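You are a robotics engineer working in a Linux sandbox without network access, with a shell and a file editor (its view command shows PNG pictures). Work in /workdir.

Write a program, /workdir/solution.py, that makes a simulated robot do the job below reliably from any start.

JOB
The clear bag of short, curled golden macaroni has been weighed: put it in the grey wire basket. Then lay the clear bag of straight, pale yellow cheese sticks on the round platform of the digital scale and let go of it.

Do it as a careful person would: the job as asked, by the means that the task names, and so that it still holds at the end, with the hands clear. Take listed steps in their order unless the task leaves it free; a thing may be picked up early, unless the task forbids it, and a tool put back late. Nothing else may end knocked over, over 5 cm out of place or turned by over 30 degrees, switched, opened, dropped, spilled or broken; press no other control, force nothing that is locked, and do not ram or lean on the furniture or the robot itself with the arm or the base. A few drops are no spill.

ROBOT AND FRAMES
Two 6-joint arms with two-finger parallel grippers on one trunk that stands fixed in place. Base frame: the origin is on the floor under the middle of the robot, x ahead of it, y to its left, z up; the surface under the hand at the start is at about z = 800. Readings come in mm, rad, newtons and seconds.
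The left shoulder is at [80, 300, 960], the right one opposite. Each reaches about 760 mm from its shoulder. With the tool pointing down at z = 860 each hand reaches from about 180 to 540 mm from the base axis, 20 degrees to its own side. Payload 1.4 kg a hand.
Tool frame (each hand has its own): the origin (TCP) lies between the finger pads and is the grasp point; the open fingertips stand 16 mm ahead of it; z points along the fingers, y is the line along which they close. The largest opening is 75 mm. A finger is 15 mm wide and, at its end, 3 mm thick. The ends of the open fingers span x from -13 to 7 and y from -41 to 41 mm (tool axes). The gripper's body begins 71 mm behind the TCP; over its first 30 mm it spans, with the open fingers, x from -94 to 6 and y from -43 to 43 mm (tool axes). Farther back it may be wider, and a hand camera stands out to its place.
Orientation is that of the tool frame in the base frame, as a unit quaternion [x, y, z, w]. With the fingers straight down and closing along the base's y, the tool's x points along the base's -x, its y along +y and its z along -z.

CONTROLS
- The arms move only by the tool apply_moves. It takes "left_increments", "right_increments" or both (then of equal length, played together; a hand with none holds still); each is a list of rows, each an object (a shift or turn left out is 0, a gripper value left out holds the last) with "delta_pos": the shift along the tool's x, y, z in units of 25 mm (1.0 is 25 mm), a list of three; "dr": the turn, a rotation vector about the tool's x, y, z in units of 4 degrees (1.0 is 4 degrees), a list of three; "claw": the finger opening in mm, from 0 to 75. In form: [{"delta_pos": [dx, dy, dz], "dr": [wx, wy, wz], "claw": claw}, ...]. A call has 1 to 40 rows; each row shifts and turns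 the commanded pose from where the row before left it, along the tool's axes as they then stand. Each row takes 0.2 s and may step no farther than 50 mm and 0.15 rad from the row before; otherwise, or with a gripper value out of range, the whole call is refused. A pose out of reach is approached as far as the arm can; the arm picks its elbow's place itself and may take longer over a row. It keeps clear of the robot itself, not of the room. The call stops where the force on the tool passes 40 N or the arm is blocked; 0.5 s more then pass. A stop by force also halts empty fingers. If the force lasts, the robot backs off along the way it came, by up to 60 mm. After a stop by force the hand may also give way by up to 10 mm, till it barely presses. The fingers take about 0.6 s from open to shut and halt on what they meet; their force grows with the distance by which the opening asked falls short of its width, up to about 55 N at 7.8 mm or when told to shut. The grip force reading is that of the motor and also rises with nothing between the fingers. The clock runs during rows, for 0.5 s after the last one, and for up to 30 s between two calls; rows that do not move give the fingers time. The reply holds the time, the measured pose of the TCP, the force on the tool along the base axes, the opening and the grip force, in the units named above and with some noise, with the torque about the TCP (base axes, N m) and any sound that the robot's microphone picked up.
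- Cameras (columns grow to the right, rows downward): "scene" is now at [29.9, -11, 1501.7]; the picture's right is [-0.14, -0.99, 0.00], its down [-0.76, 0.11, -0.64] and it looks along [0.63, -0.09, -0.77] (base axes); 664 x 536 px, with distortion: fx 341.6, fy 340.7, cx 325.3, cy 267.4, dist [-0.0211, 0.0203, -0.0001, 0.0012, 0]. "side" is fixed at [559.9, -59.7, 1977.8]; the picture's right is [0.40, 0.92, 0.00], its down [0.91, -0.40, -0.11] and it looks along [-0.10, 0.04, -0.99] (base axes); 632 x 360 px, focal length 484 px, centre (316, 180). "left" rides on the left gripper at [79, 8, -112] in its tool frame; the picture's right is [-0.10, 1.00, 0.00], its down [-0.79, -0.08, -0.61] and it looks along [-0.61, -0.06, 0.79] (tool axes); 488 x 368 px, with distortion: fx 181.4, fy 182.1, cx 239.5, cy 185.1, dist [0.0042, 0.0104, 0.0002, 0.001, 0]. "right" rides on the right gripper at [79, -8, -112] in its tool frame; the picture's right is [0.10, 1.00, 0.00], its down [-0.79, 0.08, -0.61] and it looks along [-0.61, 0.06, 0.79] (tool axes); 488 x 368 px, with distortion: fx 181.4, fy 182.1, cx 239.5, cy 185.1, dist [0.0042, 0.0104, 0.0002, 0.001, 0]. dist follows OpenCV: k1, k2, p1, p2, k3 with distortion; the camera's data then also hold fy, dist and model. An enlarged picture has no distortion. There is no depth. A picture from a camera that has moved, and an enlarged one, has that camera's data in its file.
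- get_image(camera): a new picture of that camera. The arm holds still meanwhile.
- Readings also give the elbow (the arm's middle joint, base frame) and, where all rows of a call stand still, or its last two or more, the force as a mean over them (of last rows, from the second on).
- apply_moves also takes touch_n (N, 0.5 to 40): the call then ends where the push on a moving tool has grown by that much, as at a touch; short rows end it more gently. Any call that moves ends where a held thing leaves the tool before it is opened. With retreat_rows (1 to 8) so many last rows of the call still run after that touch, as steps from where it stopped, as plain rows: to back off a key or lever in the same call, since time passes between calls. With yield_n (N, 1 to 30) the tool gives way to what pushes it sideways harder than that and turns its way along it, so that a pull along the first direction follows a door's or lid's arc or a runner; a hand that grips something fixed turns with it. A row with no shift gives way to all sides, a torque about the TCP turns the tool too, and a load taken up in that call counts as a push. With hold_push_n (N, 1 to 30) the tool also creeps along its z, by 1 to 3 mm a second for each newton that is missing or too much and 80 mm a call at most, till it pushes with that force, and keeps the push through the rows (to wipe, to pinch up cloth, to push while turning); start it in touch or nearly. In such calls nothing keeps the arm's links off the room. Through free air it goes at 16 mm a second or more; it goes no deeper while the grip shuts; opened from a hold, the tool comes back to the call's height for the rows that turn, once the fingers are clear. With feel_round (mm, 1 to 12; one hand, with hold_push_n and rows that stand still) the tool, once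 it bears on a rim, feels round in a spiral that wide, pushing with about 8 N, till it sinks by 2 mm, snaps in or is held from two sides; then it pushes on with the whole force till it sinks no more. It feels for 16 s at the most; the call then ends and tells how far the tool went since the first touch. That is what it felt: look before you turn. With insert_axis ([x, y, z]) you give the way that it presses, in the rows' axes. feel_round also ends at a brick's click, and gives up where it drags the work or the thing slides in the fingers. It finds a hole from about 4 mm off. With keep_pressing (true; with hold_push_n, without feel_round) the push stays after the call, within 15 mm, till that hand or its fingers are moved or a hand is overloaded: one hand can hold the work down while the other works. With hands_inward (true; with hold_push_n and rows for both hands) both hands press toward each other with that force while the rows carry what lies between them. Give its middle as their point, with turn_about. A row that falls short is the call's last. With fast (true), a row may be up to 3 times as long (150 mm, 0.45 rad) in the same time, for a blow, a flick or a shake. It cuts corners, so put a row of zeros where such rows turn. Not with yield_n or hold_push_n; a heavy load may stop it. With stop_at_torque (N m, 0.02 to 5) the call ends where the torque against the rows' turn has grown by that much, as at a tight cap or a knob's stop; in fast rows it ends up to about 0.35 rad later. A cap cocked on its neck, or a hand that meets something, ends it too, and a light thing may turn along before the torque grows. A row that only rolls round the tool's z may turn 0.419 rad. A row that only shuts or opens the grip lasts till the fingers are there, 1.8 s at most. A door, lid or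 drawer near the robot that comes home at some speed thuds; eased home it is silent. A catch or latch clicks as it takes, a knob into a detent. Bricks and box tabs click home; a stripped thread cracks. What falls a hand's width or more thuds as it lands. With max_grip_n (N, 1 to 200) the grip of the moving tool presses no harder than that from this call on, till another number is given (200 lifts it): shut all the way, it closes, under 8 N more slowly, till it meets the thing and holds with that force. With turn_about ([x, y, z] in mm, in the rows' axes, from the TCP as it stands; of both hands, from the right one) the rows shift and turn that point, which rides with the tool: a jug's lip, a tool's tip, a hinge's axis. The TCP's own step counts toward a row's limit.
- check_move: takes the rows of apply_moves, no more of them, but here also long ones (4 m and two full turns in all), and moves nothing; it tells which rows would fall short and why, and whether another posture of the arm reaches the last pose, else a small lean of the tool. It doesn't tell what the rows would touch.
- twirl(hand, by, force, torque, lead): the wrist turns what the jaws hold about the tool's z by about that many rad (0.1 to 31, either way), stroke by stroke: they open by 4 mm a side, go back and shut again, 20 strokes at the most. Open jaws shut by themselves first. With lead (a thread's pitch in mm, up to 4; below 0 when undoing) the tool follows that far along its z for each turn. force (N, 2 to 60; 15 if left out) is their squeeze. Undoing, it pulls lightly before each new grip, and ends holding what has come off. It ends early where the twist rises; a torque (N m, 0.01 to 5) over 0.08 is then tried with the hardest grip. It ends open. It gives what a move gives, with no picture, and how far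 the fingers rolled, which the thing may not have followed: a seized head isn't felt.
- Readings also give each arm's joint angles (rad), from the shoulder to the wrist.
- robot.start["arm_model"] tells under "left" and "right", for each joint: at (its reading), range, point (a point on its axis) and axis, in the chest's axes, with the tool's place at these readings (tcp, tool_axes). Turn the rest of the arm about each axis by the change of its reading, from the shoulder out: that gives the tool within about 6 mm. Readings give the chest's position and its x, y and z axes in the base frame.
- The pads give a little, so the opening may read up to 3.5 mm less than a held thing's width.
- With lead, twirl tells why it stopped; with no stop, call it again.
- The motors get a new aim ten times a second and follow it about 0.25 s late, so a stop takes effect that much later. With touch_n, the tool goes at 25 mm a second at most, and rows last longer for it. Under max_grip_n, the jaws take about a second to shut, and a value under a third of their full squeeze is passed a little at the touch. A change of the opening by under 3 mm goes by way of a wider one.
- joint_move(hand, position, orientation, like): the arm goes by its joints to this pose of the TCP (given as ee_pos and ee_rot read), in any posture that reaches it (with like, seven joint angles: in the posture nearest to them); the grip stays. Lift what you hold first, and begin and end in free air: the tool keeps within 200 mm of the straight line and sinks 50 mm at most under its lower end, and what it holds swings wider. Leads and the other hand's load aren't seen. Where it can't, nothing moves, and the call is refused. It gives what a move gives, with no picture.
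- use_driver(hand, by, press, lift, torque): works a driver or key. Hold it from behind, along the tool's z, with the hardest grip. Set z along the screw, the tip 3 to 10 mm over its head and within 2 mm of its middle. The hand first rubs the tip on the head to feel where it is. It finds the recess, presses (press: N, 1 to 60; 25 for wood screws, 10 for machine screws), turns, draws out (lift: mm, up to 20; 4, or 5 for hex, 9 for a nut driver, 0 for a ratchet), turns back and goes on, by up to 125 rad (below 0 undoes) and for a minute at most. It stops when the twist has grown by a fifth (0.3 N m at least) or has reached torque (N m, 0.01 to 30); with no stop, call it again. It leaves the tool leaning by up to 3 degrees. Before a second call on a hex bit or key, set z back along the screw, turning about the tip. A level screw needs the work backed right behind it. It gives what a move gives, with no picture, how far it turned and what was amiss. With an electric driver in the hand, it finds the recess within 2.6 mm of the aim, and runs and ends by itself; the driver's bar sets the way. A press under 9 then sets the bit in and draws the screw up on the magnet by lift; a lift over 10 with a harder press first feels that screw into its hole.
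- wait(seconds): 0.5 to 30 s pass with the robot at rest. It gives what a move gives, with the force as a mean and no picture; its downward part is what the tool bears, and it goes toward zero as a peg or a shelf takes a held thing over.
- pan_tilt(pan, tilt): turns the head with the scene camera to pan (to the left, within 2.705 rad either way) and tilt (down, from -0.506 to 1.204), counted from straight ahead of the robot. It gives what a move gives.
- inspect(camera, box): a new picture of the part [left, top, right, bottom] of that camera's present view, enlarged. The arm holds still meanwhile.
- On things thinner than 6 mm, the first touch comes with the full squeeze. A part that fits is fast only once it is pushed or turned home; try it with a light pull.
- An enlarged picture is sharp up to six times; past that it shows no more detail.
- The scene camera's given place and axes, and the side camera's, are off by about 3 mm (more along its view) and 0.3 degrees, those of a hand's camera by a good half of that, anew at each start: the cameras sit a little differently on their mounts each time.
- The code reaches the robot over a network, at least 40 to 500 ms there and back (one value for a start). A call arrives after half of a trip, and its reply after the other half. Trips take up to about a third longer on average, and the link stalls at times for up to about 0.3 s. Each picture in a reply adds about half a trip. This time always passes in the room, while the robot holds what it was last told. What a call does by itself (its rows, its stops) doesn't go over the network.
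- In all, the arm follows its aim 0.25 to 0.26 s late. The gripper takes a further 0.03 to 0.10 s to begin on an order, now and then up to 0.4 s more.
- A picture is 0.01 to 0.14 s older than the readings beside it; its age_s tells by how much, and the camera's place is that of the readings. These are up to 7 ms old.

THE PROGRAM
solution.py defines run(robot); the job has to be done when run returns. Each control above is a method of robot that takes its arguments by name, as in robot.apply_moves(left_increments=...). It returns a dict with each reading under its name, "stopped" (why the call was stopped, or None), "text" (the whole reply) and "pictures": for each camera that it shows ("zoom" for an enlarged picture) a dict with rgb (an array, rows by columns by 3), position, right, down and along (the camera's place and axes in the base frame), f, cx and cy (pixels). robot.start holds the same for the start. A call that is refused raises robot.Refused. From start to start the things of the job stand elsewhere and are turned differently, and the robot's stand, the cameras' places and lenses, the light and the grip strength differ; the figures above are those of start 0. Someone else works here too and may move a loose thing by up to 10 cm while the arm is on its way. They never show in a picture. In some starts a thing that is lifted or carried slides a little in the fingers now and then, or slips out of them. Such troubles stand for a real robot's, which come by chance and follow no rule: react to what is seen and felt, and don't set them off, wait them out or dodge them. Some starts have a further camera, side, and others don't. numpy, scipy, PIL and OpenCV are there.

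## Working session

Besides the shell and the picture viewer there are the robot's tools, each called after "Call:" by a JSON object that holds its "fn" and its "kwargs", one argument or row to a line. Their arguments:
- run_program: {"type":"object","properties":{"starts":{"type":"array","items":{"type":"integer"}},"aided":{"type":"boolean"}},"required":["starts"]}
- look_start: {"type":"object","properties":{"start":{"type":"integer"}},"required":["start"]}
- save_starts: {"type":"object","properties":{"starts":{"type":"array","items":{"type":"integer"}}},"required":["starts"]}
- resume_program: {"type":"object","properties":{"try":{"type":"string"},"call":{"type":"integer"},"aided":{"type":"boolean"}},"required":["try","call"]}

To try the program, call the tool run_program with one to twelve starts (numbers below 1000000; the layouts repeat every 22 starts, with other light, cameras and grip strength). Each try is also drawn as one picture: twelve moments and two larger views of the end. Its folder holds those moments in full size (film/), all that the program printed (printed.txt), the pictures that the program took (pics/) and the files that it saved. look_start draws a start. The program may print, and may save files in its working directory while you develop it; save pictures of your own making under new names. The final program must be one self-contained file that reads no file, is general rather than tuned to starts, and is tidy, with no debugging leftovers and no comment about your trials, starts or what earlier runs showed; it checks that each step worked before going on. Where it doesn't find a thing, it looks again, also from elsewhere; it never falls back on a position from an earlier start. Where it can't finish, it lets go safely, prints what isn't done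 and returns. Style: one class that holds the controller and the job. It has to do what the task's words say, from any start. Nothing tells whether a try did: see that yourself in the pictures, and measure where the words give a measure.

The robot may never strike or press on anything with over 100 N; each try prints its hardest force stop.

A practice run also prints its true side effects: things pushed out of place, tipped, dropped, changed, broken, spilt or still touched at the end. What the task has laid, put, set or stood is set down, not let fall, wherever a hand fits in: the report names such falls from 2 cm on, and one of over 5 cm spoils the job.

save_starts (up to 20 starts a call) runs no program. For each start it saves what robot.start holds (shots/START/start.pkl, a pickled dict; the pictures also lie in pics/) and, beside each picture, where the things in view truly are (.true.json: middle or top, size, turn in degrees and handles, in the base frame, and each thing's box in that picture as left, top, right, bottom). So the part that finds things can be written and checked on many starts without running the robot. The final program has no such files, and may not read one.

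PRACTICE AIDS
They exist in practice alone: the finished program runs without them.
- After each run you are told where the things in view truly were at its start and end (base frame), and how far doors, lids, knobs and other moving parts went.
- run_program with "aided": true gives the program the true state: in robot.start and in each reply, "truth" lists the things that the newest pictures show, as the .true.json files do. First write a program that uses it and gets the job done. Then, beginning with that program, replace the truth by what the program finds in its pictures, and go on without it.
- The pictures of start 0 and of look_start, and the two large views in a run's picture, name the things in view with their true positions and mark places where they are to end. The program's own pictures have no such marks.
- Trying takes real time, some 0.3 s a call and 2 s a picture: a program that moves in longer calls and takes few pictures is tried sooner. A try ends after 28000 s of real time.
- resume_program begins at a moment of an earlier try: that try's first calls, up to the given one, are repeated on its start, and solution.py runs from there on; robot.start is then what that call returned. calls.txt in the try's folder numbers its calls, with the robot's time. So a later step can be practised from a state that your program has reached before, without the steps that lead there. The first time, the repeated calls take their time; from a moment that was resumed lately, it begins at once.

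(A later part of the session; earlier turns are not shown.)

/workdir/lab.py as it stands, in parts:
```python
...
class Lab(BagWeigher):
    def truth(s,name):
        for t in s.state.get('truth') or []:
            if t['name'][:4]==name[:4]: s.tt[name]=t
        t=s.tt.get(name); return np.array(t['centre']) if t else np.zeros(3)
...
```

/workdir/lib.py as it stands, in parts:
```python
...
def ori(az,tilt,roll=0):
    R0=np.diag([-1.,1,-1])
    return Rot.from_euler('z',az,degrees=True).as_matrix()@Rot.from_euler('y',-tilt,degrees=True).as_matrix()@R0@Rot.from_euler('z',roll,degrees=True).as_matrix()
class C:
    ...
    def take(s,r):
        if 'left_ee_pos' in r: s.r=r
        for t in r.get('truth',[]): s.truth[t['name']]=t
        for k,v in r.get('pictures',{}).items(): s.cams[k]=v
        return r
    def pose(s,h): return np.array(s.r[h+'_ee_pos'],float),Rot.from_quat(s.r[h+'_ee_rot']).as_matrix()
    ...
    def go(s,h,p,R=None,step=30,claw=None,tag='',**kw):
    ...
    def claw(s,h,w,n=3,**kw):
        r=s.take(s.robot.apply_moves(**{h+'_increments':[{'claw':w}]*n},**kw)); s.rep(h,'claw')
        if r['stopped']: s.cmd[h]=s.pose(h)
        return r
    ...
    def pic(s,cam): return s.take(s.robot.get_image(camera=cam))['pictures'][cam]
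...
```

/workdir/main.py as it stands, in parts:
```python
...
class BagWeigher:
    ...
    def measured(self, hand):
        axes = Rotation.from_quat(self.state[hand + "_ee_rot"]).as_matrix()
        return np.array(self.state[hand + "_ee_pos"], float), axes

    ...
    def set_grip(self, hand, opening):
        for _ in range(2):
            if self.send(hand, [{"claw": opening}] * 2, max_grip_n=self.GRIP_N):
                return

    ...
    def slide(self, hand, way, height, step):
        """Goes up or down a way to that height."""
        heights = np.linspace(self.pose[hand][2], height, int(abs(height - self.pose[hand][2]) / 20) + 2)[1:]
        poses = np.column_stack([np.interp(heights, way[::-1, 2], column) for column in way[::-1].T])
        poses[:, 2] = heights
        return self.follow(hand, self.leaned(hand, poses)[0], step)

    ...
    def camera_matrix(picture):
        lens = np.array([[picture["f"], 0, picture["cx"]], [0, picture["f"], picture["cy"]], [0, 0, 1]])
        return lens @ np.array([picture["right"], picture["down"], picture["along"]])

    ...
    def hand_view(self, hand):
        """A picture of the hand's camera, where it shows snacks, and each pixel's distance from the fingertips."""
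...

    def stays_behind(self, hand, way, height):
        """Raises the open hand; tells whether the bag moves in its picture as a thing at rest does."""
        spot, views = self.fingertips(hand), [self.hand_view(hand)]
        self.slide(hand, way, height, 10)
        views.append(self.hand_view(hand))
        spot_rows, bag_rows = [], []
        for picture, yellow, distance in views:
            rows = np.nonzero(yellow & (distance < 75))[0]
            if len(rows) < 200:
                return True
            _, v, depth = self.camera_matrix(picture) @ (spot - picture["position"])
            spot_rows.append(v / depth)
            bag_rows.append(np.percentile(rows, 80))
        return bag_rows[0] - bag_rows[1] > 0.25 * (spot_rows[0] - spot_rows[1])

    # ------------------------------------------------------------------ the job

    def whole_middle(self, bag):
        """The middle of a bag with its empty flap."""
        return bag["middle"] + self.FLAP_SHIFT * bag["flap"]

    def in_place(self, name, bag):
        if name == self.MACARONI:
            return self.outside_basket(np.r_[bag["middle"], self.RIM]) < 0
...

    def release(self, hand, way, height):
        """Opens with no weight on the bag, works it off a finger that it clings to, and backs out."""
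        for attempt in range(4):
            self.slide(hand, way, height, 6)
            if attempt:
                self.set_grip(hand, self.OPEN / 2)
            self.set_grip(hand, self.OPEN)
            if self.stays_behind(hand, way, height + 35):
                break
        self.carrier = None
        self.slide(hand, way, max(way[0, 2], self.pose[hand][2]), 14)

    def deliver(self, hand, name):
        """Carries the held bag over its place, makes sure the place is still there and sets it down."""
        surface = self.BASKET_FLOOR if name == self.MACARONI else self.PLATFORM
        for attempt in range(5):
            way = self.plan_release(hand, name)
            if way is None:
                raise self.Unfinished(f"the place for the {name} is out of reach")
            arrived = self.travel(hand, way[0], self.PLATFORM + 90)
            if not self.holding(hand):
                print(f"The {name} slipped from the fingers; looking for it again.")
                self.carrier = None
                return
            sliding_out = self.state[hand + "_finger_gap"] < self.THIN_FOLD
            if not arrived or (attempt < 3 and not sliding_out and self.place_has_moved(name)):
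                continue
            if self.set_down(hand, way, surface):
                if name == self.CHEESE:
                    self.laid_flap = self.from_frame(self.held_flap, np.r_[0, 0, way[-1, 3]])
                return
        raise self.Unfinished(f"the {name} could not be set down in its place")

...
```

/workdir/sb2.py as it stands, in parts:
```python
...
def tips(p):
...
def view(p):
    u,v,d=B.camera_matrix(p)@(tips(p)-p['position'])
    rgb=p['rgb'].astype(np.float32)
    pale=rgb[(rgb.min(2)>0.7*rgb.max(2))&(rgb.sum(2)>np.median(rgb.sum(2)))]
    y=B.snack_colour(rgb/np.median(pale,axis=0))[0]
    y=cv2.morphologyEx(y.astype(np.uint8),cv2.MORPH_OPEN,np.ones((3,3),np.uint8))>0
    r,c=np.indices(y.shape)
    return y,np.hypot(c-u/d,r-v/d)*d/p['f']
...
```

View /tmp/a.png

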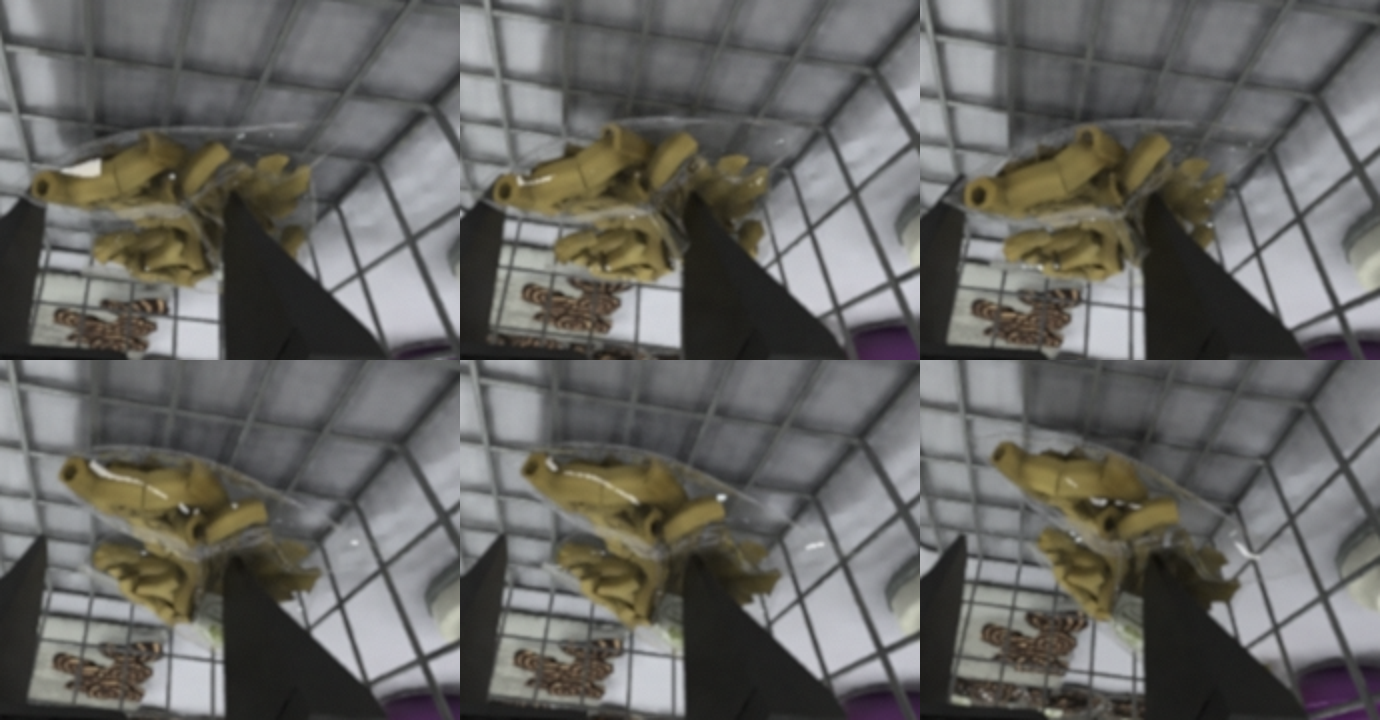

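```bash
cd /workdir && for r in 009 010 011 012 013 014 015 016; do echo == $r; sed -n '/^def run/,$p' runs/${r}_start10/solution.py | tail -n +4 | cut -c1-170| head -14; grep BAG runs/${r}_start10/printed.txt | cut -c1-60 | head -12; done
```

```text
== 009
    c.pic('right'); c.zoom('scene',p,130)
    c.go(h,p+[0,0,70],step=10)
    c.pic('right'); c.zoom('scene',p+[0,0,50],130); c.tr('maca')
== 010
    c.zoom('right',p,60) if False else None
    c.pic('right'); c.zoom('right',p+c.pose(h)[1][:,2]*10,70)
    for w in (10,20,40,75):
        c.claw(h,w,2,max_grip_n=30); c.zoom('right',p+c.pose(h)[1][:,2]*10,70); print(c.truth[[k for k in c.truth if k.startswith('maca')][0]]['centre'])
    c.go(h,p+[0,0,70],step=10)
    c.pic('right'); c.zoom('scene',p+[0,0,50],130); c.tr('maca')
== 011
        c.pic('scene'); t=c.truth[[k for k in c.truth if k.startswith('maca')][0]]; print('   BAG',tag,t['centre'],[k[2] for k in t['corners']],t['top_z'])
    m('start'); p,R=c.pose(h)
    c.go(h,p+[0,0,35],step=8); m('up35')
    p,R=c.pose(h); c.pic('right')
    c.zoom('right',p+R[:,2]*10+R[:,1]*37,40); c.zoom('scene',p+R[:,2]*10+R[:,1]*37,70)
    if 'side' in c.cams: c.zoom('side',p,100)
    c.claw(h,40,2); m('claw40'); c.zoom('right',p+R[:,2]*10,60)
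    c.claw(h,75,2); m('claw75'); c.zoom('right',p+R[:,2]*10,60)
    # quick shake along z
    rows=[{'delta_pos':[0,0,-1.2]},{'delta_pos':[0,0,0]},{'delta_pos':[0,0,1.2]},{'delta_pos':[0,0,0]}]*2
    c.take(robot.apply_moves(right_increments=rows,fast=True)); c.rep(h,'shake'); m('shake'); c.zoom('right',p+R[:,2]*10,60)
   BAG start [627.0, -149.0, 818.0] [822.0, 809.0, 814.0, 83
   BAG up35 [624.0, -149.0, 842.0] [845.0, 820.0, 838.0, 856
   BAG claw40 [623.0, -158.0, 843.0] [840.0, 844.0, 837.0, 8
   BAG claw75 [621.0, -154.0, 818.0] [806.0, 815.0, 831.0, 8
   BAG shake [620.0, -154.0, 818.0] [814.0, 807.0, 813.0, 83
== 012
        c.pic('scene'); t=c.truth[[k for k in c.truth if k.startswith('maca')][0]]; print('   BAG',tag,t['centre'],[k[2] for k in t['corners']],t['top_z'])
    p,R=c.pose(h); c.cmd[h]=(p-[14.8,6.7,42.4],ori(26,37.8))
    c.zoom('right',p+R[:,2]*10,70)
    for w in (60,50,40):
        c.claw(h,w,2,max_grip_n=30); c.zoom('right',p+R[:,2]*10,70)
    c.go(h,[583,55.8,900],ori(26,42),step=8); m('up'); p,R=c.pose(h); c.zoom('right',p+R[:,2]*10,70); c.zoom('scene',p,100)
    c.go(h,[583,0,930],ori(26,46),step=36);c.go(h,[583,55.8,900],ori(26,42),step=36); m('swing')
    c.go(h,[583,55.8,868],ori(26,42),step=8); m('down')
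    c.claw(h,75,2); m('open')
    c.go(h,[583,55.8,920],ori(26,44),step=10); m('up'); p,R=c.pose(h); c.zoom('right',p+R[:,2]*10,90); c.zoom('scene',[600,50,850],100)
== 013
        c.pic('scene'); t=c.truth[[k for k in c.truth if k.startswith('maca')][0]]; print('   BAG',tag,t['centre'],[k[2] for k in t['corners']],t['top_z'])
    def hz(w): robot.inspect(camera=h,box=[240-int(w*1.3),200-w,240+int(w*1.3),200+w])
    p,R=c.pose(h); c.cmd[h]=(p-[14.8,6.7,42.4],ori(26,37.8))
    hz(70)
    for w in (60,50,40):
        c.claw(h,w,2,max_grip_n=30); hz(70)
    c.go(h,[583,55.8,900],ori(26,42),step=8); m('up'); p,R=c.pose(h); hz(70); c.zoom('scene',p,100)
    c.go(h,[583,0,930],ori(26,46),step=36);c.go(h,[583,55.8,900],ori(26,42),step=36); m('swing')
    c.go(h,[583,55.8,868],ori(26,42),step=8); m('down')
    c.claw(h,75,2); m('open')
    c.go(h,[583,55.8,920],ori(26,44),step=10); m('up'); p,R=c.pose(h); hz(90); c.zoom('scene',[600,50,850],100)
   BAG up [612.0, 53.0, 848.0] [840.0, 843.0, 858.0, 840.0] 
   BAG swing [612.0, 53.0, 848.0] [840.0, 843.0, 858.0, 840.
   BAG down [612.0, 53.0, 848.0] [840.0, 843.0, 858.0, 840.0
   BAG open [612.0, 53.0, 848.0] [840.0, 843.0, 858.0, 840.0
   BAG up [612.0, 53.0, 848.0] [840.0, 843.0, 858.0, 840.0] 
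== 014
        c.pic('scene'); t=c.truth[[k for k in c.truth if k.startswith('maca')][0]]; print('   BAG',tag,t['centre'],[k[2] for k in t['corners']],t['top_z'])
    def hz(w): robot.inspect(camera=h,box=[240-int(w*1.3),200-w,240+int(w*1.3),200+w])
    p,R=c.pose(h); c.cmd[h]=(p-[14.8,6.7,42.4],ori(26,37.8))
    hz(70)
    for w in (35,):
        c.claw(h,w,3,max_grip_n=30); hz(70)
    c.go(h,[583,55.8,900],ori(26,42),step=8); m('up'); p,R=c.pose(h); hz(70); c.zoom('scene',p,100)
    c.go(h,[583,0,930],ori(26,46),step=36);c.go(h,[583,55.8,900],ori(26,42),step=36); m('swing')
    c.go(h,[583,55.8,868],ori(26,42),step=8); m('down')
    c.claw(h,75,2); m('open')
    c.go(h,[583,55.8,920],ori(26,44),step=10); m('up'); p,R=c.pose(h); hz(90); c.zoom('scene',[600,50,850],100)
   BAG up [604.0, 49.0, 848.0] [839.0, 840.0, 867.0, 841.0] 
   BAG swing [600.0, 53.0, 878.0] [873.0, 872.0, 889.0, 869.
   BAG down [602.0, 54.0, 851.0] [847.0, 843.0, 863.0, 843.0
   BAG open [602.0, 54.0, 848.0] [839.0, 843.0, 861.0, 842.0
   BAG up [602.0, 54.0, 848.0] [840.0, 845.0, 854.0, 841.0] 
== 015
        c.pic('scene'); t=c.truth[[k for k in c.truth if k.startswith('maca')][0]]; print('   BAG',tag,t['centre'],[k[2] for k in t['corners']],t['top_z'])
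    def hz(w): robot.inspect(camera=h,box=[240-int(w*1.3),200-w,240+int(w*1.3),200+w])
    p,R=c.pose(h); c.cmd[h]=(p-[14.8,6.7,42.4],ori(26,37.8))
    c.claw(h,0,2,max_grip_n=GN); hz(70)
    c.go(h,[583,55.8,900],ori(26,42),step=8); m('up'); p,R=c.pose(h); hz(70)
    c.go(h,[583,85,930],ori(26,50),step=36);c.go(h,[583,55.8,900],ori(26,42),step=36); m('swing')
    c.go(h,[583,55.8,864],ori(26,42),step=8); m('down')
    c.claw(h,75,2); m('open')
    c.go(h,[583,55.8,920],ori(26,44),step=10); m('up'); p,R=c.pose(h); hz(110); c.zoom('scene',[600,50,850],100)
GN=5
   BAG up [602.0, 53.0, 869.0] [851.0, 875.0, 883.0, 868.0] 
   BAG swing [602.0, 51.0, 849.0] [842.0, 840.0, 847.0, 856.
   BAG down [604.0, 52.0, 849.0] [841.0, 841.0, 846.0, 871.0
   BAG open [620.0, 27.0, 849.0] [841.0, 842.0, 848.0, 865.0
   BAG up [618.0, 26.0, 848.0] [839.0, 841.0, 845.0, 855.0] 
== 016
        c.pic('scene'); t=c.truth[[k for k in c.truth if k.startswith('maca')][0]]; print('   BAG',tag,t['centre'],[k[2] for k in t['corners']],t['top_z'])
    def hz(w): robot.inspect(camera=h,box=[240-int(w*1.3),200-w,240+int(w*1.3),200+w])
    p,R=c.pose(h); c.cmd[h]=(p-[14.8,6.7,42.4],ori(26,37.8))
    c.claw(h,18,2,max_grip_n=30); hz(70)
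    c.go(h,[583,55.8,900],ori(26,42),step=8); m('up'); p,R=c.pose(h); hz(70)
    c.go(h,[583,85,930],ori(26,50),step=36);c.go(h,[583,55.8,900],ori(26,42),step=36); m('swing')
    c.go(h,[583,55.8,874],ori(26,42),step=8); m('down')
    c.claw(h,75,2); m('open')
    c.go(h,[583,55.8,920],ori(26,44),step=10); m('up'); p,R=c.pose(h); hz(110); c.zoom('scene',[600,50,850],100)
GN=5
   BAG up [610.0, 50.0, 848.0] [839.0, 843.0, 863.0, 843.0] 
   BAG swing [610.0, 49.0, 849.0] [839.0, 845.0, 859.0, 842.
   BAG down [610.0, 50.0, 848.0] [840.0, 844.0, 861.0, 843.0
   BAG open [623.0, 30.0, 848.0] [840.0, 840.0, 846.0, 859.0
   BAG up [622.0, 30.0, 848.0] [841.0, 840.0, 846.0, 853.0] 
```

```bash
cd /workdir && cat > e7.py <<'EOF'
def run(robot):
    c=C(robot); h='right'
    def m(tag):
        c.pic(h); t=c.truth[[k for k in c.truth if k.startswith('maca')][0]]; print('   BAG',tag,t['centre'],min(k[2] for k in t['corners']),t['top_z'],'hand',c.pose(h)[0]); return t['centre'][2]
    c.rep=lambda *a:None
    p,R=c.pose(h)
    az=np.degrees(np.arctan2(-R[0,1],R[1,1])); tilt=np.degrees(np.arccos(-R[2,2]))
    up=lambda dz,step=10:c.go(h,p+[0,0,dz],ori(az,tilt+dz/20*(tilt>5)),step=step)
    def rows(R_,**k): c.take(robot.apply_moves(right_increments=R_,**k))
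    s=lambda v:{'delta_pos':(np.array(v)/25).tolist()}
    up(35); m('up35'); up(58)
    for i in range(5):
        if m('test%d'%i)<828: break
        if MODE=='J': up(28); c.claw(h,25,2,max_grip_n=32); c.claw(h,75,2); m(' jaws'); up(58)
        if MODE=='Z':
            d=c.pose(h)[1].T@[0,0,-45.]
            rows([s(d),s([0,0,0]),s(-d),s([0,0,0])]*3,fast=True)
MODE='J'
EOF
cat lib.py e7.py > solution.py
```

```text
(no output)
```

Call:
{"fn": "resume_program", "kwargs": {
  "try": "008_start10",
  "call": 30,
  "aided": true
}}

```text
start 10: the program ran to its end; ended at 58 s after 10 calls; force stops 0; side effects: none; picture: runs/027_start10/film.png
truly, at the start (base frame, mm): macaroni snack bag middle [615.0, 59.0, 851.0], turned -90.0 degrees; delivery basket middle [560.0, -180.0, 875.0], turned 0.0 degrees; cheese stick bag middle [567.0, 238.0, 813.0], turned -92.0 degrees; round scale platform middle [600.0, 50.0, 831.0], turned -90.0 degrees; power key middle [500.0, 31.0, 826.0], slid to -0.0 (shut 0.0, open 2.0); digital scale middle [570.0, 50.0, 814.0], turned -90.0 degrees; tare key middle [500.0, 8.0, 826.0], slid to -0.0 (shut 0.0, open 2.0); round flowered jar middle [619.0, -568.0, 886.0], turned 110.0 degrees; see-through lid middle [713.0, -391.0, 806.0], turned -42.0 degrees; bucket lid middle [622.0, -572.0, 981.0], turned -90.0 degrees
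truly, at the end (base frame, mm): macaroni snack bag middle [619.0, -152.0, 819.0]; delivery basket middle [560.0, -180.0, 875.0], turned 0.0 degrees; cheese stick bag middle [567.0, 238.0, 813.0], turned -92.0 degrees; round scale platform middle [601.0, 51.0, 831.0], turned -91.0 degrees; spiral cracker middle [761.0, -165.0, 816.0], turned -80.0 degrees; spiral cracker middle [783.0, -162.0, 823.0], turned 29.0 degrees; tare key middle [500.0, 8.0, 826.0], slid to -0.0 (shut 0.0, open 2.0); spiral cracker middle [808.0, -211.0, 816.0], turned -5.0 degrees; spiral cracker middle [812.0, -185.0, 821.0], turned -20.0 degrees; spiral cracker middle [812.0, -161.0, 816.0], turned 10.0 degrees; power key middle [500.0, 31.0, 826.0], slid to -0.0 (shut 0.0, open 2.0); digital scale middle [570.0, 50.0, 814.0], turned -90.0 degrees; spiral cracker middle [836.0, -179.0, 827.0], turned 5.0 degrees; see-through lid middle [713.0, -391.0, 806.0], turned -42.0 degrees; cracker crumb middle [795.0, -326.0, 803.0], turned -90.0 degrees; zip bag bundle middle [847.0, -209.0, 806.0], turned -91.0 degrees
truly, parts that move: power key slides from 0 (shut) to 2 (open) mm: -0 at the start, -0 to -0 on the way, -0 at the end; tare key slides from 0 (shut) to 2 (open) mm: -0 at the start, -0 to -0 on the way, -0 at the end
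   BAG up35 [622.0, -151.0, 828.0] 810.0 849.0 hand [ 598.1 -177.7  848.3]
   BAG test0 [622.0, -150.0, 853.0] 830.0 882.0 hand [ 599.3 -178.1  873.3]
   BAG  jaws [620.0, -151.0, 819.0] 812.0 849.0 hand [ 597.1 -175.   852.1]
   BAG test1 [619.0, -152.0, 819.0] 812.0 846.0 hand [ 602.6 -175.   888.9]
```

Call:
{"fn": "resume_program", "kwargs": {
  "try": "008_start3",
  "call": 30,
  "aided": true
}}

```text
start 3: the program ran to its end; ended at 56 s after 10 calls; force stops 0; side effects: none; picture: runs/028_start3/film.png
truly, at the start (base frame, mm): macaroni snack bag middle [565.0, 59.0, 851.0], turned -90.0 degrees; delivery basket middle [510.0, -180.0, 875.0], turned 0.0 degrees; cheese stick bag middle [502.0, 362.0, 813.0], turned 42.0 degrees; round scale platform middle [550.0, 50.0, 831.0], turned -90.0 degrees; round flowered jar middle [569.0, -568.0, 886.0], turned 110.0 degrees; bucket lid middle [572.0, -572.0, 981.0], turned -90.0 degrees; power key middle [450.0, 31.0, 826.0], slid to -0.0 (shut 0.0, open 2.0); digital scale middle [520.0, 50.0, 814.0], turned -90.0 degrees; see-through lid middle [663.0, -391.0, 806.0], turned -42.0 degrees; tare key middle [450.0, 8.0, 826.0], slid to -0.0 (shut 0.0, open 2.0); spiral cracker middle [771.0, -347.0, 878.0], turned -118.0 degrees; spiral cracker middle [778.0, -375.0, 870.0], turned -113.0 degrees; snack label middle [765.0, 147.0, 809.0], turned -80.0 degrees; spiral cracker middle [784.0, -362.0, 899.0], turned -104.0 degrees; spiral cracker middle [789.0, -399.0, 893.0], turned 24.0 degrees; spiral cracker middle [787.0, -373.0, 844.0], turned 129.0 degrees
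truly, at the end (base frame, mm): macaroni snack bag middle [498.0, -202.0, 818.0]; delivery basket middle [510.0, -180.0, 875.0], turned 0.0 degrees; cheese stick bag middle [502.0, 362.0, 813.0], turned 42.0 degrees; round scale platform middle [549.0, 50.0, 831.0], turned -89.0 degrees; tare key middle [450.0, 8.0, 826.0], slid to -0.0 (shut 0.0, open 2.0); spiral cracker middle [711.0, -165.0, 816.0], turned -80.0 degrees; power key middle [450.0, 31.0, 826.0], slid to -0.0 (shut 0.0, open 2.0); spiral cracker middle [733.0, -162.0, 823.0], turned 29.0 degrees; digital scale middle [520.0, 50.0, 814.0], turned -90.0 degrees; spiral cracker middle [758.0, -211.0, 816.0], turned -5.0 degrees; spiral cracker middle [762.0, -185.0, 821.0], turned -20.0 degrees; spiral cracker middle [762.0, -161.0, 816.0], turned 10.0 degrees; see-through lid middle [663.0, -391.0, 806.0], turned -42.0 degrees; spiral cracker middle [786.0, -179.0, 827.0], turned 5.0 degrees; zip bag bundle middle [797.0, -209.0, 806.0], turned -91.0 degrees; spiral cracker middle [805.0, -176.0, 821.0], turned -70.0 degrees
truly, parts that move: power key slides from 0 (shut) to 2 (open) mm: -0 at the start, -0 to -0 on the way, -0 at the end; tare key slides from 0 (shut) to 2 (open) mm: -0 at the start, -0 to -0 on the way, -0 at the end
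   BAG up35 [517.0, -205.0, 833.0] 814.0 858.0 hand [ 502.2 -182.9  848.4]
   BAG test0 [520.0, -204.0, 864.0] 845.0 890.0 hand [ 505.3 -181.9  879.7]
   BAG  jaws [498.0, -201.0, 818.0] 809.0 840.0 hand [ 505.8 -182.8  850.9]
   BAG test1 [498.0, -202.0, 818.0] 809.0 839.0 hand [ 505.8 -182.9  886.8]
```

```bash
cd /workdir && sed -i "s/^MODE='J'/MODE='Z'/" e7.py && cat lib.py e7.py > solution.py
```

```text
(no output)
```

Call:
{"fn": "resume_program", "kwargs": {
  "try": "008_start10",
  "call": 30,
  "aided": true
}}

```text
start 10: the program ran to its end; ended at 57 s after 8 calls; force stops 0; side effects: none; picture: runs/029_start10/film.png
truly, at the start (base frame, mm): macaroni snack bag middle [615.0, 59.0, 851.0], turned -90.0 degrees; delivery basket middle [560.0, -180.0, 875.0], turned 0.0 degrees; cheese stick bag middle [567.0, 238.0, 813.0], turned -92.0 degrees; round scale platform middle [600.0, 50.0, 831.0], turned -90.0 degrees; power key middle [500.0, 31.0, 826.0], slid to -0.0 (shut 0.0, open 2.0); digital scale middle [570.0, 50.0, 814.0], turned -90.0 degrees; tare key middle [500.0, 8.0, 826.0], slid to -0.0 (shut 0.0, open 2.0); round flowered jar middle [619.0, -568.0, 886.0], turned 110.0 degrees; see-through lid middle [713.0, -391.0, 806.0], turned -42.0 degrees; bucket lid middle [622.0, -572.0, 981.0], turned -90.0 degrees
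truly, at the end (base frame, mm): macaroni snack bag middle [617.0, -149.0, 818.0]; delivery basket middle [560.0, -180.0, 875.0], turned 0.0 degrees; cheese stick bag middle [567.0, 238.0, 813.0], turned -92.0 degrees; round scale platform middle [601.0, 51.0, 831.0], turned -91.0 degrees; spiral cracker middle [761.0, -165.0, 816.0], turned -80.0 degrees; spiral cracker middle [783.0, -162.0, 823.0], turned 29.0 degrees; tare key middle [500.0, 8.0, 826.0], slid to -0.0 (shut 0.0, open 2.0); spiral cracker middle [808.0, -211.0, 816.0], turned -5.0 degrees; spiral cracker middle [812.0, -185.0, 821.0], turned -20.0 degrees; spiral cracker middle [812.0, -161.0, 816.0], turned 10.0 degrees; power key middle [500.0, 31.0, 826.0], slid to -0.0 (shut 0.0, open 2.0); digital scale middle [570.0, 50.0, 814.0], turned -90.0 degrees; spiral cracker middle [836.0, -179.0, 827.0], turned 5.0 degrees; see-through lid middle [713.0, -391.0, 806.0], turned -42.0 degrees; cracker crumb middle [795.0, -326.0, 803.0], turned -90.0 degrees; zip bag bundle middle [847.0, -209.0, 806.0], turned -91.0 degrees
truly, parts that move: power key slides from 0 (shut) to 2 (open) mm: -0 at the start, -0 to -0 on the way, -0 at the end; tare key slides from 0 (shut) to 2 (open) mm: -0 at the start, -0 to -0 on the way, -0 at the end
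   BAG up35 [622.0, -150.0, 828.0] 809.0 850.0 hand [ 597.5 -177.2  848.8]
   BAG test0 [622.0, -150.0, 849.0] 829.0 871.0 hand [ 597.6 -177.6  869.1]
   BAG test1 [623.0, -150.0, 857.0] 836.0 892.0 hand [ 599.  -176.4  874.2]
   BAG test2 [617.0, -149.0, 818.0] 808.0 839.0 hand [ 602.5 -174.   886.4]
```

```bash
cd /workdir && cat > sb3.py <<'EOF'
import pickle,numpy as np,cv2,glob,json,os,sys
from PIL import Image
src=open('sb2.py').read().split('R=[]')[0]; exec(src)
def load(d,cam='right'):
    P=[]
    for j in sorted(glob.glob(d+f'/pics/*_{cam}.json')):
        n=int(os.path.basename(j)[:3])
        p={k:np.array(v) if isinstance(v,list) else v for k,v in json.load(open(j)).items()}; p['rgb']=np.array(Image.open(j[:-4]+'png').convert('RGB')); P.append((n,p))
    return P
def score(a,b,z,lim=90):
    (ya,da),(yb,db)=view(a),view(b)
    Ha,Hb=[B.camera_matrix(p)@np.column_stack([[1,0,0],[0,1,0],np.array([0,0,z])-p['position']]) for p in(a,b)]
    w=cv2.warpPerspective(ya.astype(np.uint8),Hb@np.linalg.inv(Ha),ya.shape[::-1],flags=cv2.INTER_NEAREST)>0
    near=db<lim
    iou=lambda p,q:(p&q)[near].sum()/max(1,(p|q)[near].sum())
    return iou(ya,yb),iou(w,yb)
for lim in(60,90):
    R=sorted([(lambda s:(s[0]-s[1],n,*s))(score(a,b,tips(a)[2],lim)) for n,a,b in pairs if 'start19:' not in n or '018' not in n],reverse=True)
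    print(lim,['%.2f %s %.2f %.2f'%r for r in R[:6]])
for d in('024_start114','027_start10','028_start3','029_start10','025_start10','026_start3'):
    P=[x for x in load('runs/'+d) if x[0]>36]
    for (n,a),(m,b) in zip(P,P[1:]):
        if tips(b)[2]-tips(a)[2]>11: print(d,n,m,'z %.0f->%.0f'%(tips(a)[2],tips(b)[2]),*['lim %d: cling %.2f rest %.2f |'%(l,*score(a,b,825,l)) for l in(60,90)])
EOF
python sb3.py
```

```text
60 ['0.05 018_start21:64 0.55 0.51', '-0.00 023_start114:44 0.58 0.58', '-0.01 023_start111:41 0.53 0.54', '-0.02 018_start15:65 0.11 0.12', '-0.05 023_start118:74 0.58 0.63', '-0.07 022_start50:34 0.53 0.60']
90 ['0.09 023_start114:44 0.65 0.56', '-0.06 018_start15:65 0.30 0.36', '-0.06 023_start111:41 0.48 0.54', '-0.09 022_start52:35 0.60 0.69', '-0.10 018_start21:31 0.62 0.71', '-0.10 018_start21:64 0.48 0.58']
024_start114 46 48 z 817->843 lim 60: cling 0.60 rest 0.58 | lim 90: cling 0.67 rest 0.55 |
024_start114 48 50 z 843->880 lim 60: cling 0.40 rest 0.42 | lim 90: cling 0.36 rest 0.46 |
024_start114 50 53 z 880->915 lim 60: cling 0.39 rest 0.75 | lim 90: cling 0.56 rest 0.77 |
024_start114 61 63 z 822->844 lim 60: cling 0.57 rest 0.74 | lim 90: cling 0.63 rest 0.74 |
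024_start114 63 65 z 844->880 lim 60: cling 0.39 rest 0.83 | lim 90: cling 0.51 rest 0.85 |
027_start10 41 43 z 834->860 lim 60: cling 0.71 rest 0.30 | lim 90: cling 0.69 rest 0.29 |
027_start10 48 51 z 838->875 lim 60: cling 0.35 rest 0.83 | lim 90: cling 0.26 rest 0.78 |
028_start3 40 42 z 833->864 lim 60: cling 0.86 rest 0.35 | lim 90: cling 0.87 rest 0.36 |
028_start3 47 50 z 835->871 lim 60: cling 0.44 rest 0.83 | lim 90: cling 0.50 rest 0.83 |
029_start10 41 43 z 834->855 lim 60: cling 0.86 rest 0.36 | lim 90: cling 0.86 rest 0.34 |
029_start10 46 48 z 860->873 lim 60: cling 0.11 rest 0.25 | lim 90: cling 0.08 rest 0.17 |
025_start10 40 42 z 820->844 lim 60: cling 0.78 rest 0.30 | lim 90: cling 0.77 rest 0.28 |
025_start10 44 47 z 835->847 lim 60: cling 0.67 rest 0.29 | lim 90: cling 0.67 rest 0.28 |
025_start10 54 57 z 840->864 lim 60: cling 0.60 rest 0.34 | lim 90: cling 0.59 rest 0.32 |
026_start3 39 41 z 817->830 lim 60: cling 0.64 rest 0.67 | lim 90: cling 0.67 rest 0.69 |
026_start3 53 55 z 839->865 lim 60: cling 0.61 rest 0.80 | lim 90: cling 0.62 rest 0.82 |
```

```bash
cd /workdir && cp main.py main_v4.py && python - <<'EOF'
s=open('main.py').read()
a=s.index("    def stays_behind("); b=s.index("    # ------------------------------------------------------------------ the job")
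s=s[:a]+'''    def stays_behind(self, hand, way, height):
        """Raises the open hand by stages; tells whether the bag moves in its pictures as a thing at rest does."""
        before, was, _ = self.hand_view(hand)
        for rise in (35, 55, 90):
            self.slide(hand, way, height + rise, 10)
            after, now, distance = self.hand_view(hand)
            planes = [self.camera_matrix(view) @ np.c_[np.eye(3, 2), [0, 0, way[-1, 2]] - view["position"]]
                      for view in (before, after)]
            at_rest = cv2.warpPerspective(was.astype(np.uint8), planes[1] @ np.linalg.inv(planes[0]), was.shape[::-1])
            near = distance < 90
            clings, rests = [(guess & now)[near].sum() / max((guess | now)[near].sum(), 500)
                             for guess in (was, at_rest > 0)]
            if clings > max(rests, 0.35):
                return False
            before, was = after, now
        return True

'''+s[b:]
a=s.index("    def release("); b=s.index("    def deliver(")
s=s[:a]+'''    def release(self, hand, way, height):
        """Opens with no weight on the bag, works it off a finger that it clings to, and backs out."""
        self.slide(hand, way, height, 6)
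        self.set_grip(hand, self.OPEN)
        for attempt in range(6):
            if self.stays_behind(hand, way, height):
                break
            self.slide(hand, way, height + 15, 6)
            self.set_grip(hand, self.OPEN / (3 + attempt))
            self.set_grip(hand, self.OPEN)
        self.carrier = None
        self.slide(hand, way, max(way[0, 2], self.pose[hand][2]), 14)

'''+s[b:]
open('main.py','w').write(s)
EOF
cat > e8.py <<'EOF'

def run(robot):
    np.set_printoptions(precision=0,suppress=True)
    class R:
        start=robot.start; Refused=robot.Refused
        def __getattr__(s,n):
            def f(**k):
                r=getattr(robot,n)(**k)
                T=[t for t in r.get('truth') or [] if t['name'].startswith('maca')]
                if n=='get_image': print('  pic hand z',j.measured('right')[0][2],'bag',T and T[0]['centre'])
                elif 'claw' in k['right_increments'][0]: print(' claw',r['right_finger_gap'])
                return r
            return f
    j=BagWeigher(R()); h='right'
    p,A=j.measured(h); j.pose[h][4]=np.degrees(np.arccos(-A[2,2]))
    way=np.repeat(j.pose[h][None],3,0); way[:,2]=[1037,900,821]
    j.release(h,way,p[2]); j.hand_view(h)
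EOF
cat main.py e8.py > solution.py; awk 'length>120{print FILENAME": "FNR": "length}' main.py
```

```text
(no output)
```

Call:
{"fn": "resume_program", "kwargs": {
  "try": "023_start114",
  "call": 35,
  "aided": true
}}

```text
start 114: the program ran to its end; ended at 66 s after 11 calls; force stops 0; side effects: none; picture: runs/030_start114/film.png
truly, at the start (base frame, mm): macaroni snack bag middle [515.0, 9.0, 851.0], turned -90.0 degrees; delivery basket middle [460.0, -230.0, 875.0], turned 0.0 degrees; cheese stick bag middle [503.0, 233.0, 813.0], turned 52.0 degrees; round scale platform middle [500.0, 0.0, 831.0], turned -90.0 degrees; tare key middle [400.0, -42.0, 826.0], slid to -0.0 (shut 0.0, open 2.0); power key middle [400.0, -19.0, 826.0], slid to -0.0 (shut 0.0, open 2.0); digital scale middle [470.0, 0.0, 814.0], turned -90.0 degrees; spiral cracker middle [661.0, -215.0, 816.0], turned -80.0 degrees; spiral cracker middle [683.0, -212.0, 823.0], turned 29.0 degrees; see-through lid middle [613.0, -441.0, 806.0], turned -42.0 degrees; spiral cracker middle [708.0, -261.0, 816.0], turned -5.0 degrees; spiral cracker middle [712.0, -235.0, 821.0], turned -20.0 degrees; spiral cracker middle [712.0, -211.0, 816.0], turned 10.0 degrees; spiral cracker middle [736.0, -229.0, 827.0], turned 5.0 degrees; zip bag bundle middle [747.0, -259.0, 806.0], turned -91.0 degrees; spiral cracker middle [755.0, -226.0, 821.0], turned -70.0 degrees
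truly, at the end (base frame, mm): macaroni snack bag middle [451.0, -247.0, 818.0]; delivery basket middle [460.0, -230.0, 875.0], turned 0.0 degrees; cheese stick bag middle [503.0, 233.0, 813.0], turned 52.0 degrees; round scale platform middle [502.0, 0.0, 831.0], turned -93.0 degrees; tare key middle [401.0, -42.0, 826.0], slid to -0.0 (shut 0.0, open 2.0); power key middle [401.0, -19.0, 826.0], slid to -0.0 (shut 0.0, open 2.0); spiral cracker middle [661.0, -215.0, 816.0], turned -80.0 degrees; digital scale middle [471.0, 0.0, 814.0], turned -90.0 degrees; spiral cracker middle [683.0, -212.0, 823.0], turned 29.0 degrees; spiral cracker middle [712.0, -235.0, 821.0], turned -20.0 degrees; spiral cracker middle [708.0, -261.0, 816.0], turned -5.0 degrees; spiral cracker middle [712.0, -211.0, 816.0], turned 10.0 degrees; spiral cracker middle [736.0, -229.0, 827.0], turned 5.0 degrees; see-through lid middle [613.0, -441.0, 806.0], turned -42.0 degrees; spiral cracker middle [721.0, -397.0, 878.0], turned -118.0 degrees; spiral cracker middle [751.0, -363.0, 890.0], turned 90.0 degrees
truly, parts that move: tare key slides from 0 (shut) to 2 (open) mm: -0 at the start, -0 to -0 on the way, -0 at the end; power key slides from 0 (shut) to 2 (open) mm: -0 at the start, -0 to -0 on the way, -0 at the end
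 claw 74.5
  pic hand z 831.8 bag [461.0, -251.0, 819.0]
  pic hand z 860.4 bag [452.0, -248.0, 819.0]
  pic hand z 879.7 bag [451.0, -247.0, 818.0]
  pic hand z 914.6 bag [451.0, -247.0, 818.0]
  pic hand z 1032.6 bag [451.0, -247.0, 818.0]
```

Call:
{"fn": "resume_program", "kwargs": {
  "try": "008_start10",
  "call": 30,
  "aided": true
}}

```text
start 10: the program ran to its end; ended at 67 s after 18 calls; force stops 0; side effects: none; picture: runs/031_start10/film.png
truly, at the start (base frame, mm): macaroni snack bag middle [615.0, 59.0, 851.0], turned -90.0 degrees; delivery basket middle [560.0, -180.0, 875.0], turned 0.0 degrees; cheese stick bag middle [567.0, 238.0, 813.0], turned -92.0 degrees; round scale platform middle [600.0, 50.0, 831.0], turned -90.0 degrees; power key middle [500.0, 31.0, 826.0], slid to -0.0 (shut 0.0, open 2.0); digital scale middle [570.0, 50.0, 814.0], turned -90.0 degrees; tare key middle [500.0, 8.0, 826.0], slid to -0.0 (shut 0.0, open 2.0); round flowered jar middle [619.0, -568.0, 886.0], turned 110.0 degrees; see-through lid middle [713.0, -391.0, 806.0], turned -42.0 degrees; bucket lid middle [622.0, -572.0, 981.0], turned -90.0 degrees
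truly, at the end (base frame, mm): macaroni snack bag middle [618.0, -153.0, 818.0]; delivery basket middle [560.0, -180.0, 875.0], turned 0.0 degrees; cheese stick bag middle [567.0, 238.0, 813.0], turned -92.0 degrees; round scale platform middle [601.0, 51.0, 831.0], turned -91.0 degrees; spiral cracker middle [761.0, -165.0, 816.0], turned -80.0 degrees; spiral cracker middle [783.0, -162.0, 823.0], turned 29.0 degrees; tare key middle [500.0, 8.0, 826.0], slid to -0.0 (shut 0.0, open 2.0); spiral cracker middle [812.0, -185.0, 821.0], turned -20.0 degrees; spiral cracker middle [808.0, -211.0, 816.0], turned -5.0 degrees; spiral cracker middle [812.0, -161.0, 816.0], turned 10.0 degrees; power key middle [500.0, 31.0, 826.0], slid to -0.0 (shut 0.0, open 2.0); spiral cracker middle [836.0, -179.0, 827.0], turned 5.0 degrees; digital scale middle [570.0, 50.0, 814.0], turned -90.0 degrees; spiral cracker middle [851.0, -313.0, 890.0], turned 90.0 degrees; spiral cracker middle [821.0, -347.0, 878.0], turned -118.0 degrees; spiral cracker middle [848.0, -321.0, 884.0], turned -81.0 degrees
truly, parts that move: power key slides from 0 (shut) to 2 (open) mm: -0 at the start, -0 to -0 on the way, -0 at the end; tare key slides from 0 (shut) to 2 (open) mm: -0 at the start, -0 to -0 on the way, -0 at the end
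 claw 74.8
  pic hand z 834.1 bag [627.0, -149.0, 819.0]
  pic hand z 847.8 bag [620.0, -151.0, 830.0]
 claw 29.3
 claw 25.2
 claw 74.8
  pic hand z 837.0 bag [618.0, -149.0, 818.0]
  pic hand z 860.5 bag [619.0, -153.0, 818.0]
  pic hand z 885.1 bag [618.0, -153.0, 818.0]
  pic hand z 917.2 bag [618.0, -153.0, 818.0]
  pic hand z 1034.1 bag [618.0, -153.0, 818.0]
```

Call:
{"fn": "resume_program", "kwargs": {
  "try": "008_start3",
  "call": 30,
  "aided": true
}}

```text
start 3: the program ran to its end; ended at 56 s after 11 calls; force stops 0; side effects: none; picture: runs/032_start3/film.png
truly, at the start (base frame, mm): macaroni snack bag middle [565.0, 59.0, 851.0], turned -90.0 degrees; delivery basket middle [510.0, -180.0, 875.0], turned 0.0 degrees; cheese stick bag middle [502.0, 362.0, 813.0], turned 42.0 degrees; round scale platform middle [550.0, 50.0, 831.0], turned -90.0 degrees; round flowered jar middle [569.0, -568.0, 886.0], turned 110.0 degrees; bucket lid middle [572.0, -572.0, 981.0], turned -90.0 degrees; power key middle [450.0, 31.0, 826.0], slid to -0.0 (shut 0.0, open 2.0); digital scale middle [520.0, 50.0, 814.0], turned -90.0 degrees; see-through lid middle [663.0, -391.0, 806.0], turned -42.0 degrees; tare key middle [450.0, 8.0, 826.0], slid to -0.0 (shut 0.0, open 2.0); spiral cracker middle [771.0, -347.0, 878.0], turned -118.0 degrees; spiral cracker middle [778.0, -375.0, 870.0], turned -113.0 degrees; snack label middle [765.0, 147.0, 809.0], turned -80.0 degrees; spiral cracker middle [784.0, -362.0, 899.0], turned -104.0 degrees; spiral cracker middle [789.0, -399.0, 893.0], turned 24.0 degrees; spiral cracker middle [787.0, -373.0, 844.0], turned 129.0 degrees
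truly, at the end (base frame, mm): macaroni snack bag middle [509.0, -206.0, 818.0]; delivery basket middle [510.0, -180.0, 875.0], turned 0.0 degrees; cheese stick bag middle [502.0, 362.0, 813.0], turned 42.0 degrees; round scale platform middle [549.0, 50.0, 831.0], turned -89.0 degrees; tare key middle [450.0, 8.0, 826.0], slid to -0.0 (shut 0.0, open 2.0); spiral cracker middle [711.0, -165.0, 816.0], turned -80.0 degrees; power key middle [450.0, 31.0, 826.0], slid to -0.0 (shut 0.0, open 2.0); spiral cracker middle [733.0, -162.0, 823.0], turned 29.0 degrees; digital scale middle [520.0, 50.0, 814.0], turned -90.0 degrees; spiral cracker middle [758.0, -211.0, 816.0], turned -5.0 degrees; spiral cracker middle [762.0, -185.0, 821.0], turned -20.0 degrees; spiral cracker middle [762.0, -161.0, 816.0], turned 10.0 degrees; see-through lid middle [663.0, -391.0, 806.0], turned -42.0 degrees; spiral cracker middle [786.0, -179.0, 827.0], turned 5.0 degrees; spiral cracker middle [771.0, -347.0, 878.0], turned -118.0 degrees; spiral cracker middle [801.0, -313.0, 890.0], turned 90.0 degrees
truly, parts that move: power key slides from 0 (shut) to 2 (open) mm: -0 at the start, -0 to -0 on the way, -0 at the end; tare key slides from 0 (shut) to 2 (open) mm: -0 at the start, -0 to -0 on the way, -0 at the end
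 claw 75.0
  pic hand z 827.2 bag [520.0, -206.0, 819.0]
  pic hand z 851.8 bag [511.0, -206.0, 818.0]
  pic hand z 876.8 bag [509.0, -206.0, 818.0]
  pic hand z 906.3 bag [509.0, -206.0, 818.0]
  pic hand z 1021.8 bag [509.0, -206.0, 818.0]
```

```bash
cd /workdir && cat > ends.py <<'EOF'
import sys,glob,json,numpy as np,cv2,os
from PIL import Image
T=[]
for d in sorted(sum([glob.glob(f'runs/{p}*') for p in sys.argv[1:]],[])):
    f=sorted(glob.glob(d+'/pics/*_zoom.png'))[-1]; p=json.load(open(f[:-3]+'json')); im=np.array(Image.open(f).convert('RGB'))
    K=np.array([[p['f'],0,p['cx']],[0,p['f'],p['cy']],[0,0,1]])@np.array([p['right'],p['down'],p['along']])
    u,v,w=K@(np.array([560,-90,850.])-p['position']); u=int(u/w);v=int(v/w)
    im=cv2.resize(np.pad(im,((200,200),(200,200),(0,0)))[v+90:v+310,u+40:u+360],None,fx=1.55,fy=1.55,interpolation=cv2.INTER_CUBIC)
    cv2.putText(im,os.path.basename(d),(5,15),0,0.5,(255,0,0),1); T.append(im)
while len(T)%3: T.append(np.zeros_like(T[0]))
Image.fromarray(np.vstack([np.hstack(T[i:i+3]) for i in range(0,len(T),3)])).save('/tmp/a.png')
EOF
python ends.py 023
```

```text
(no output)
```

View /tmp/a.png

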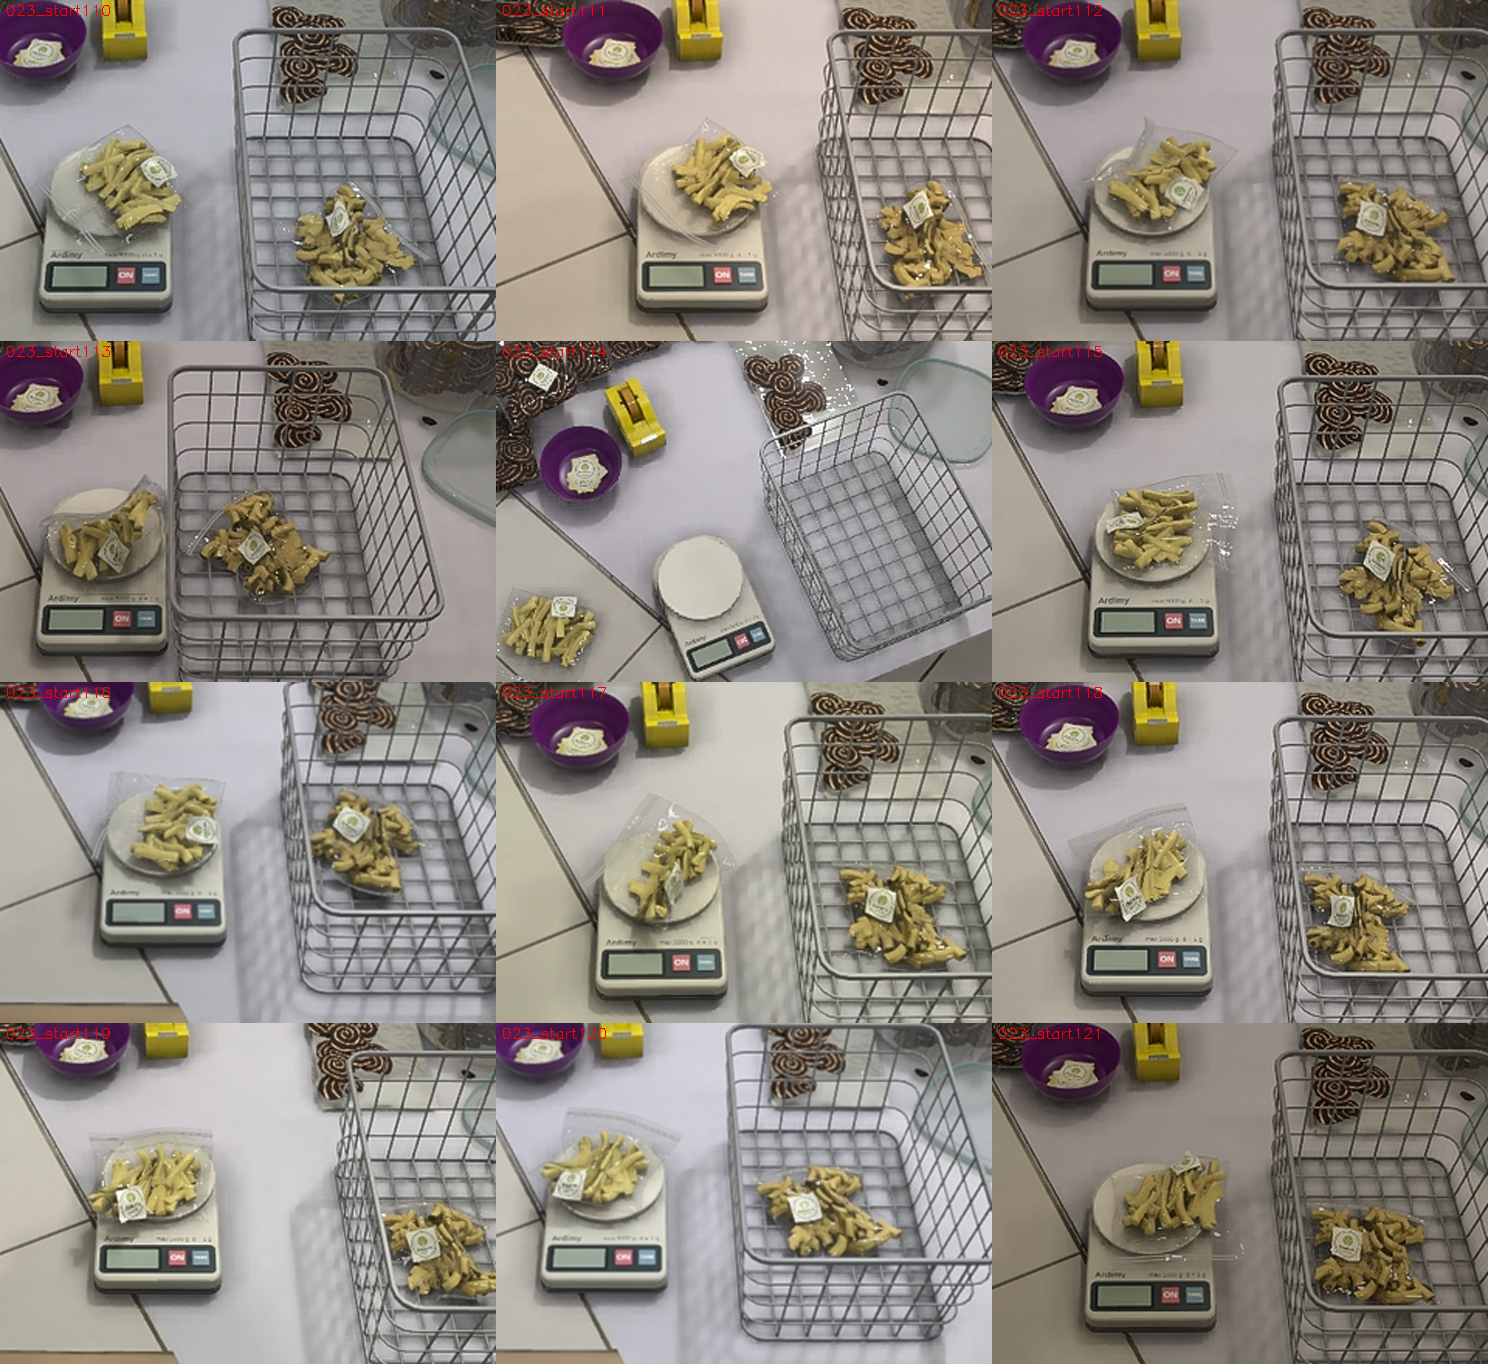

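```bash
cd /workdir && python - <<'EOF'
from PIL import Image
import numpy as np,glob
fs=sorted(glob.glob('runs/023_start113/pics/*_left.png'))[-2:]
print(fs, sorted(glob.glob('runs/023_start113/pics/*.png'))[-8:])
a=[np.array(Image.open(f).convert('RGB').crop((110,40,400,260)).resize((580,440),Image.BICUBIC)) for f in fs]
z=Image.open(sorted(glob.glob('runs/023_start113/pics/*_zoom.png'))[-1]).convert('RGB'); print(z.size)
a.append(np.array(z.crop((230,200,375,310)).resize((580,440),Image.BICUBIC)))
Image.fromarray(np.hstack(a)).save('/tmp/a.png')
EOF
```

```text
['runs/023_start113/pics/126_left.png', 'runs/023_start113/pics/128_left.png'] ['runs/023_start113/pics/091_right.png', 'runs/023_start113/pics/095_zoom.png', 'runs/023_start113/pics/096_zoom.png', 'runs/023_start113/pics/100_zoom.png', 'runs/023_start113/pics/117_zoom.png', 'runs/023_start113/pics/126_left.png', 'runs/023_start113/pics/128_left.png', 'runs/023_start113/pics/132_zoom.png']
(664, 536)
```

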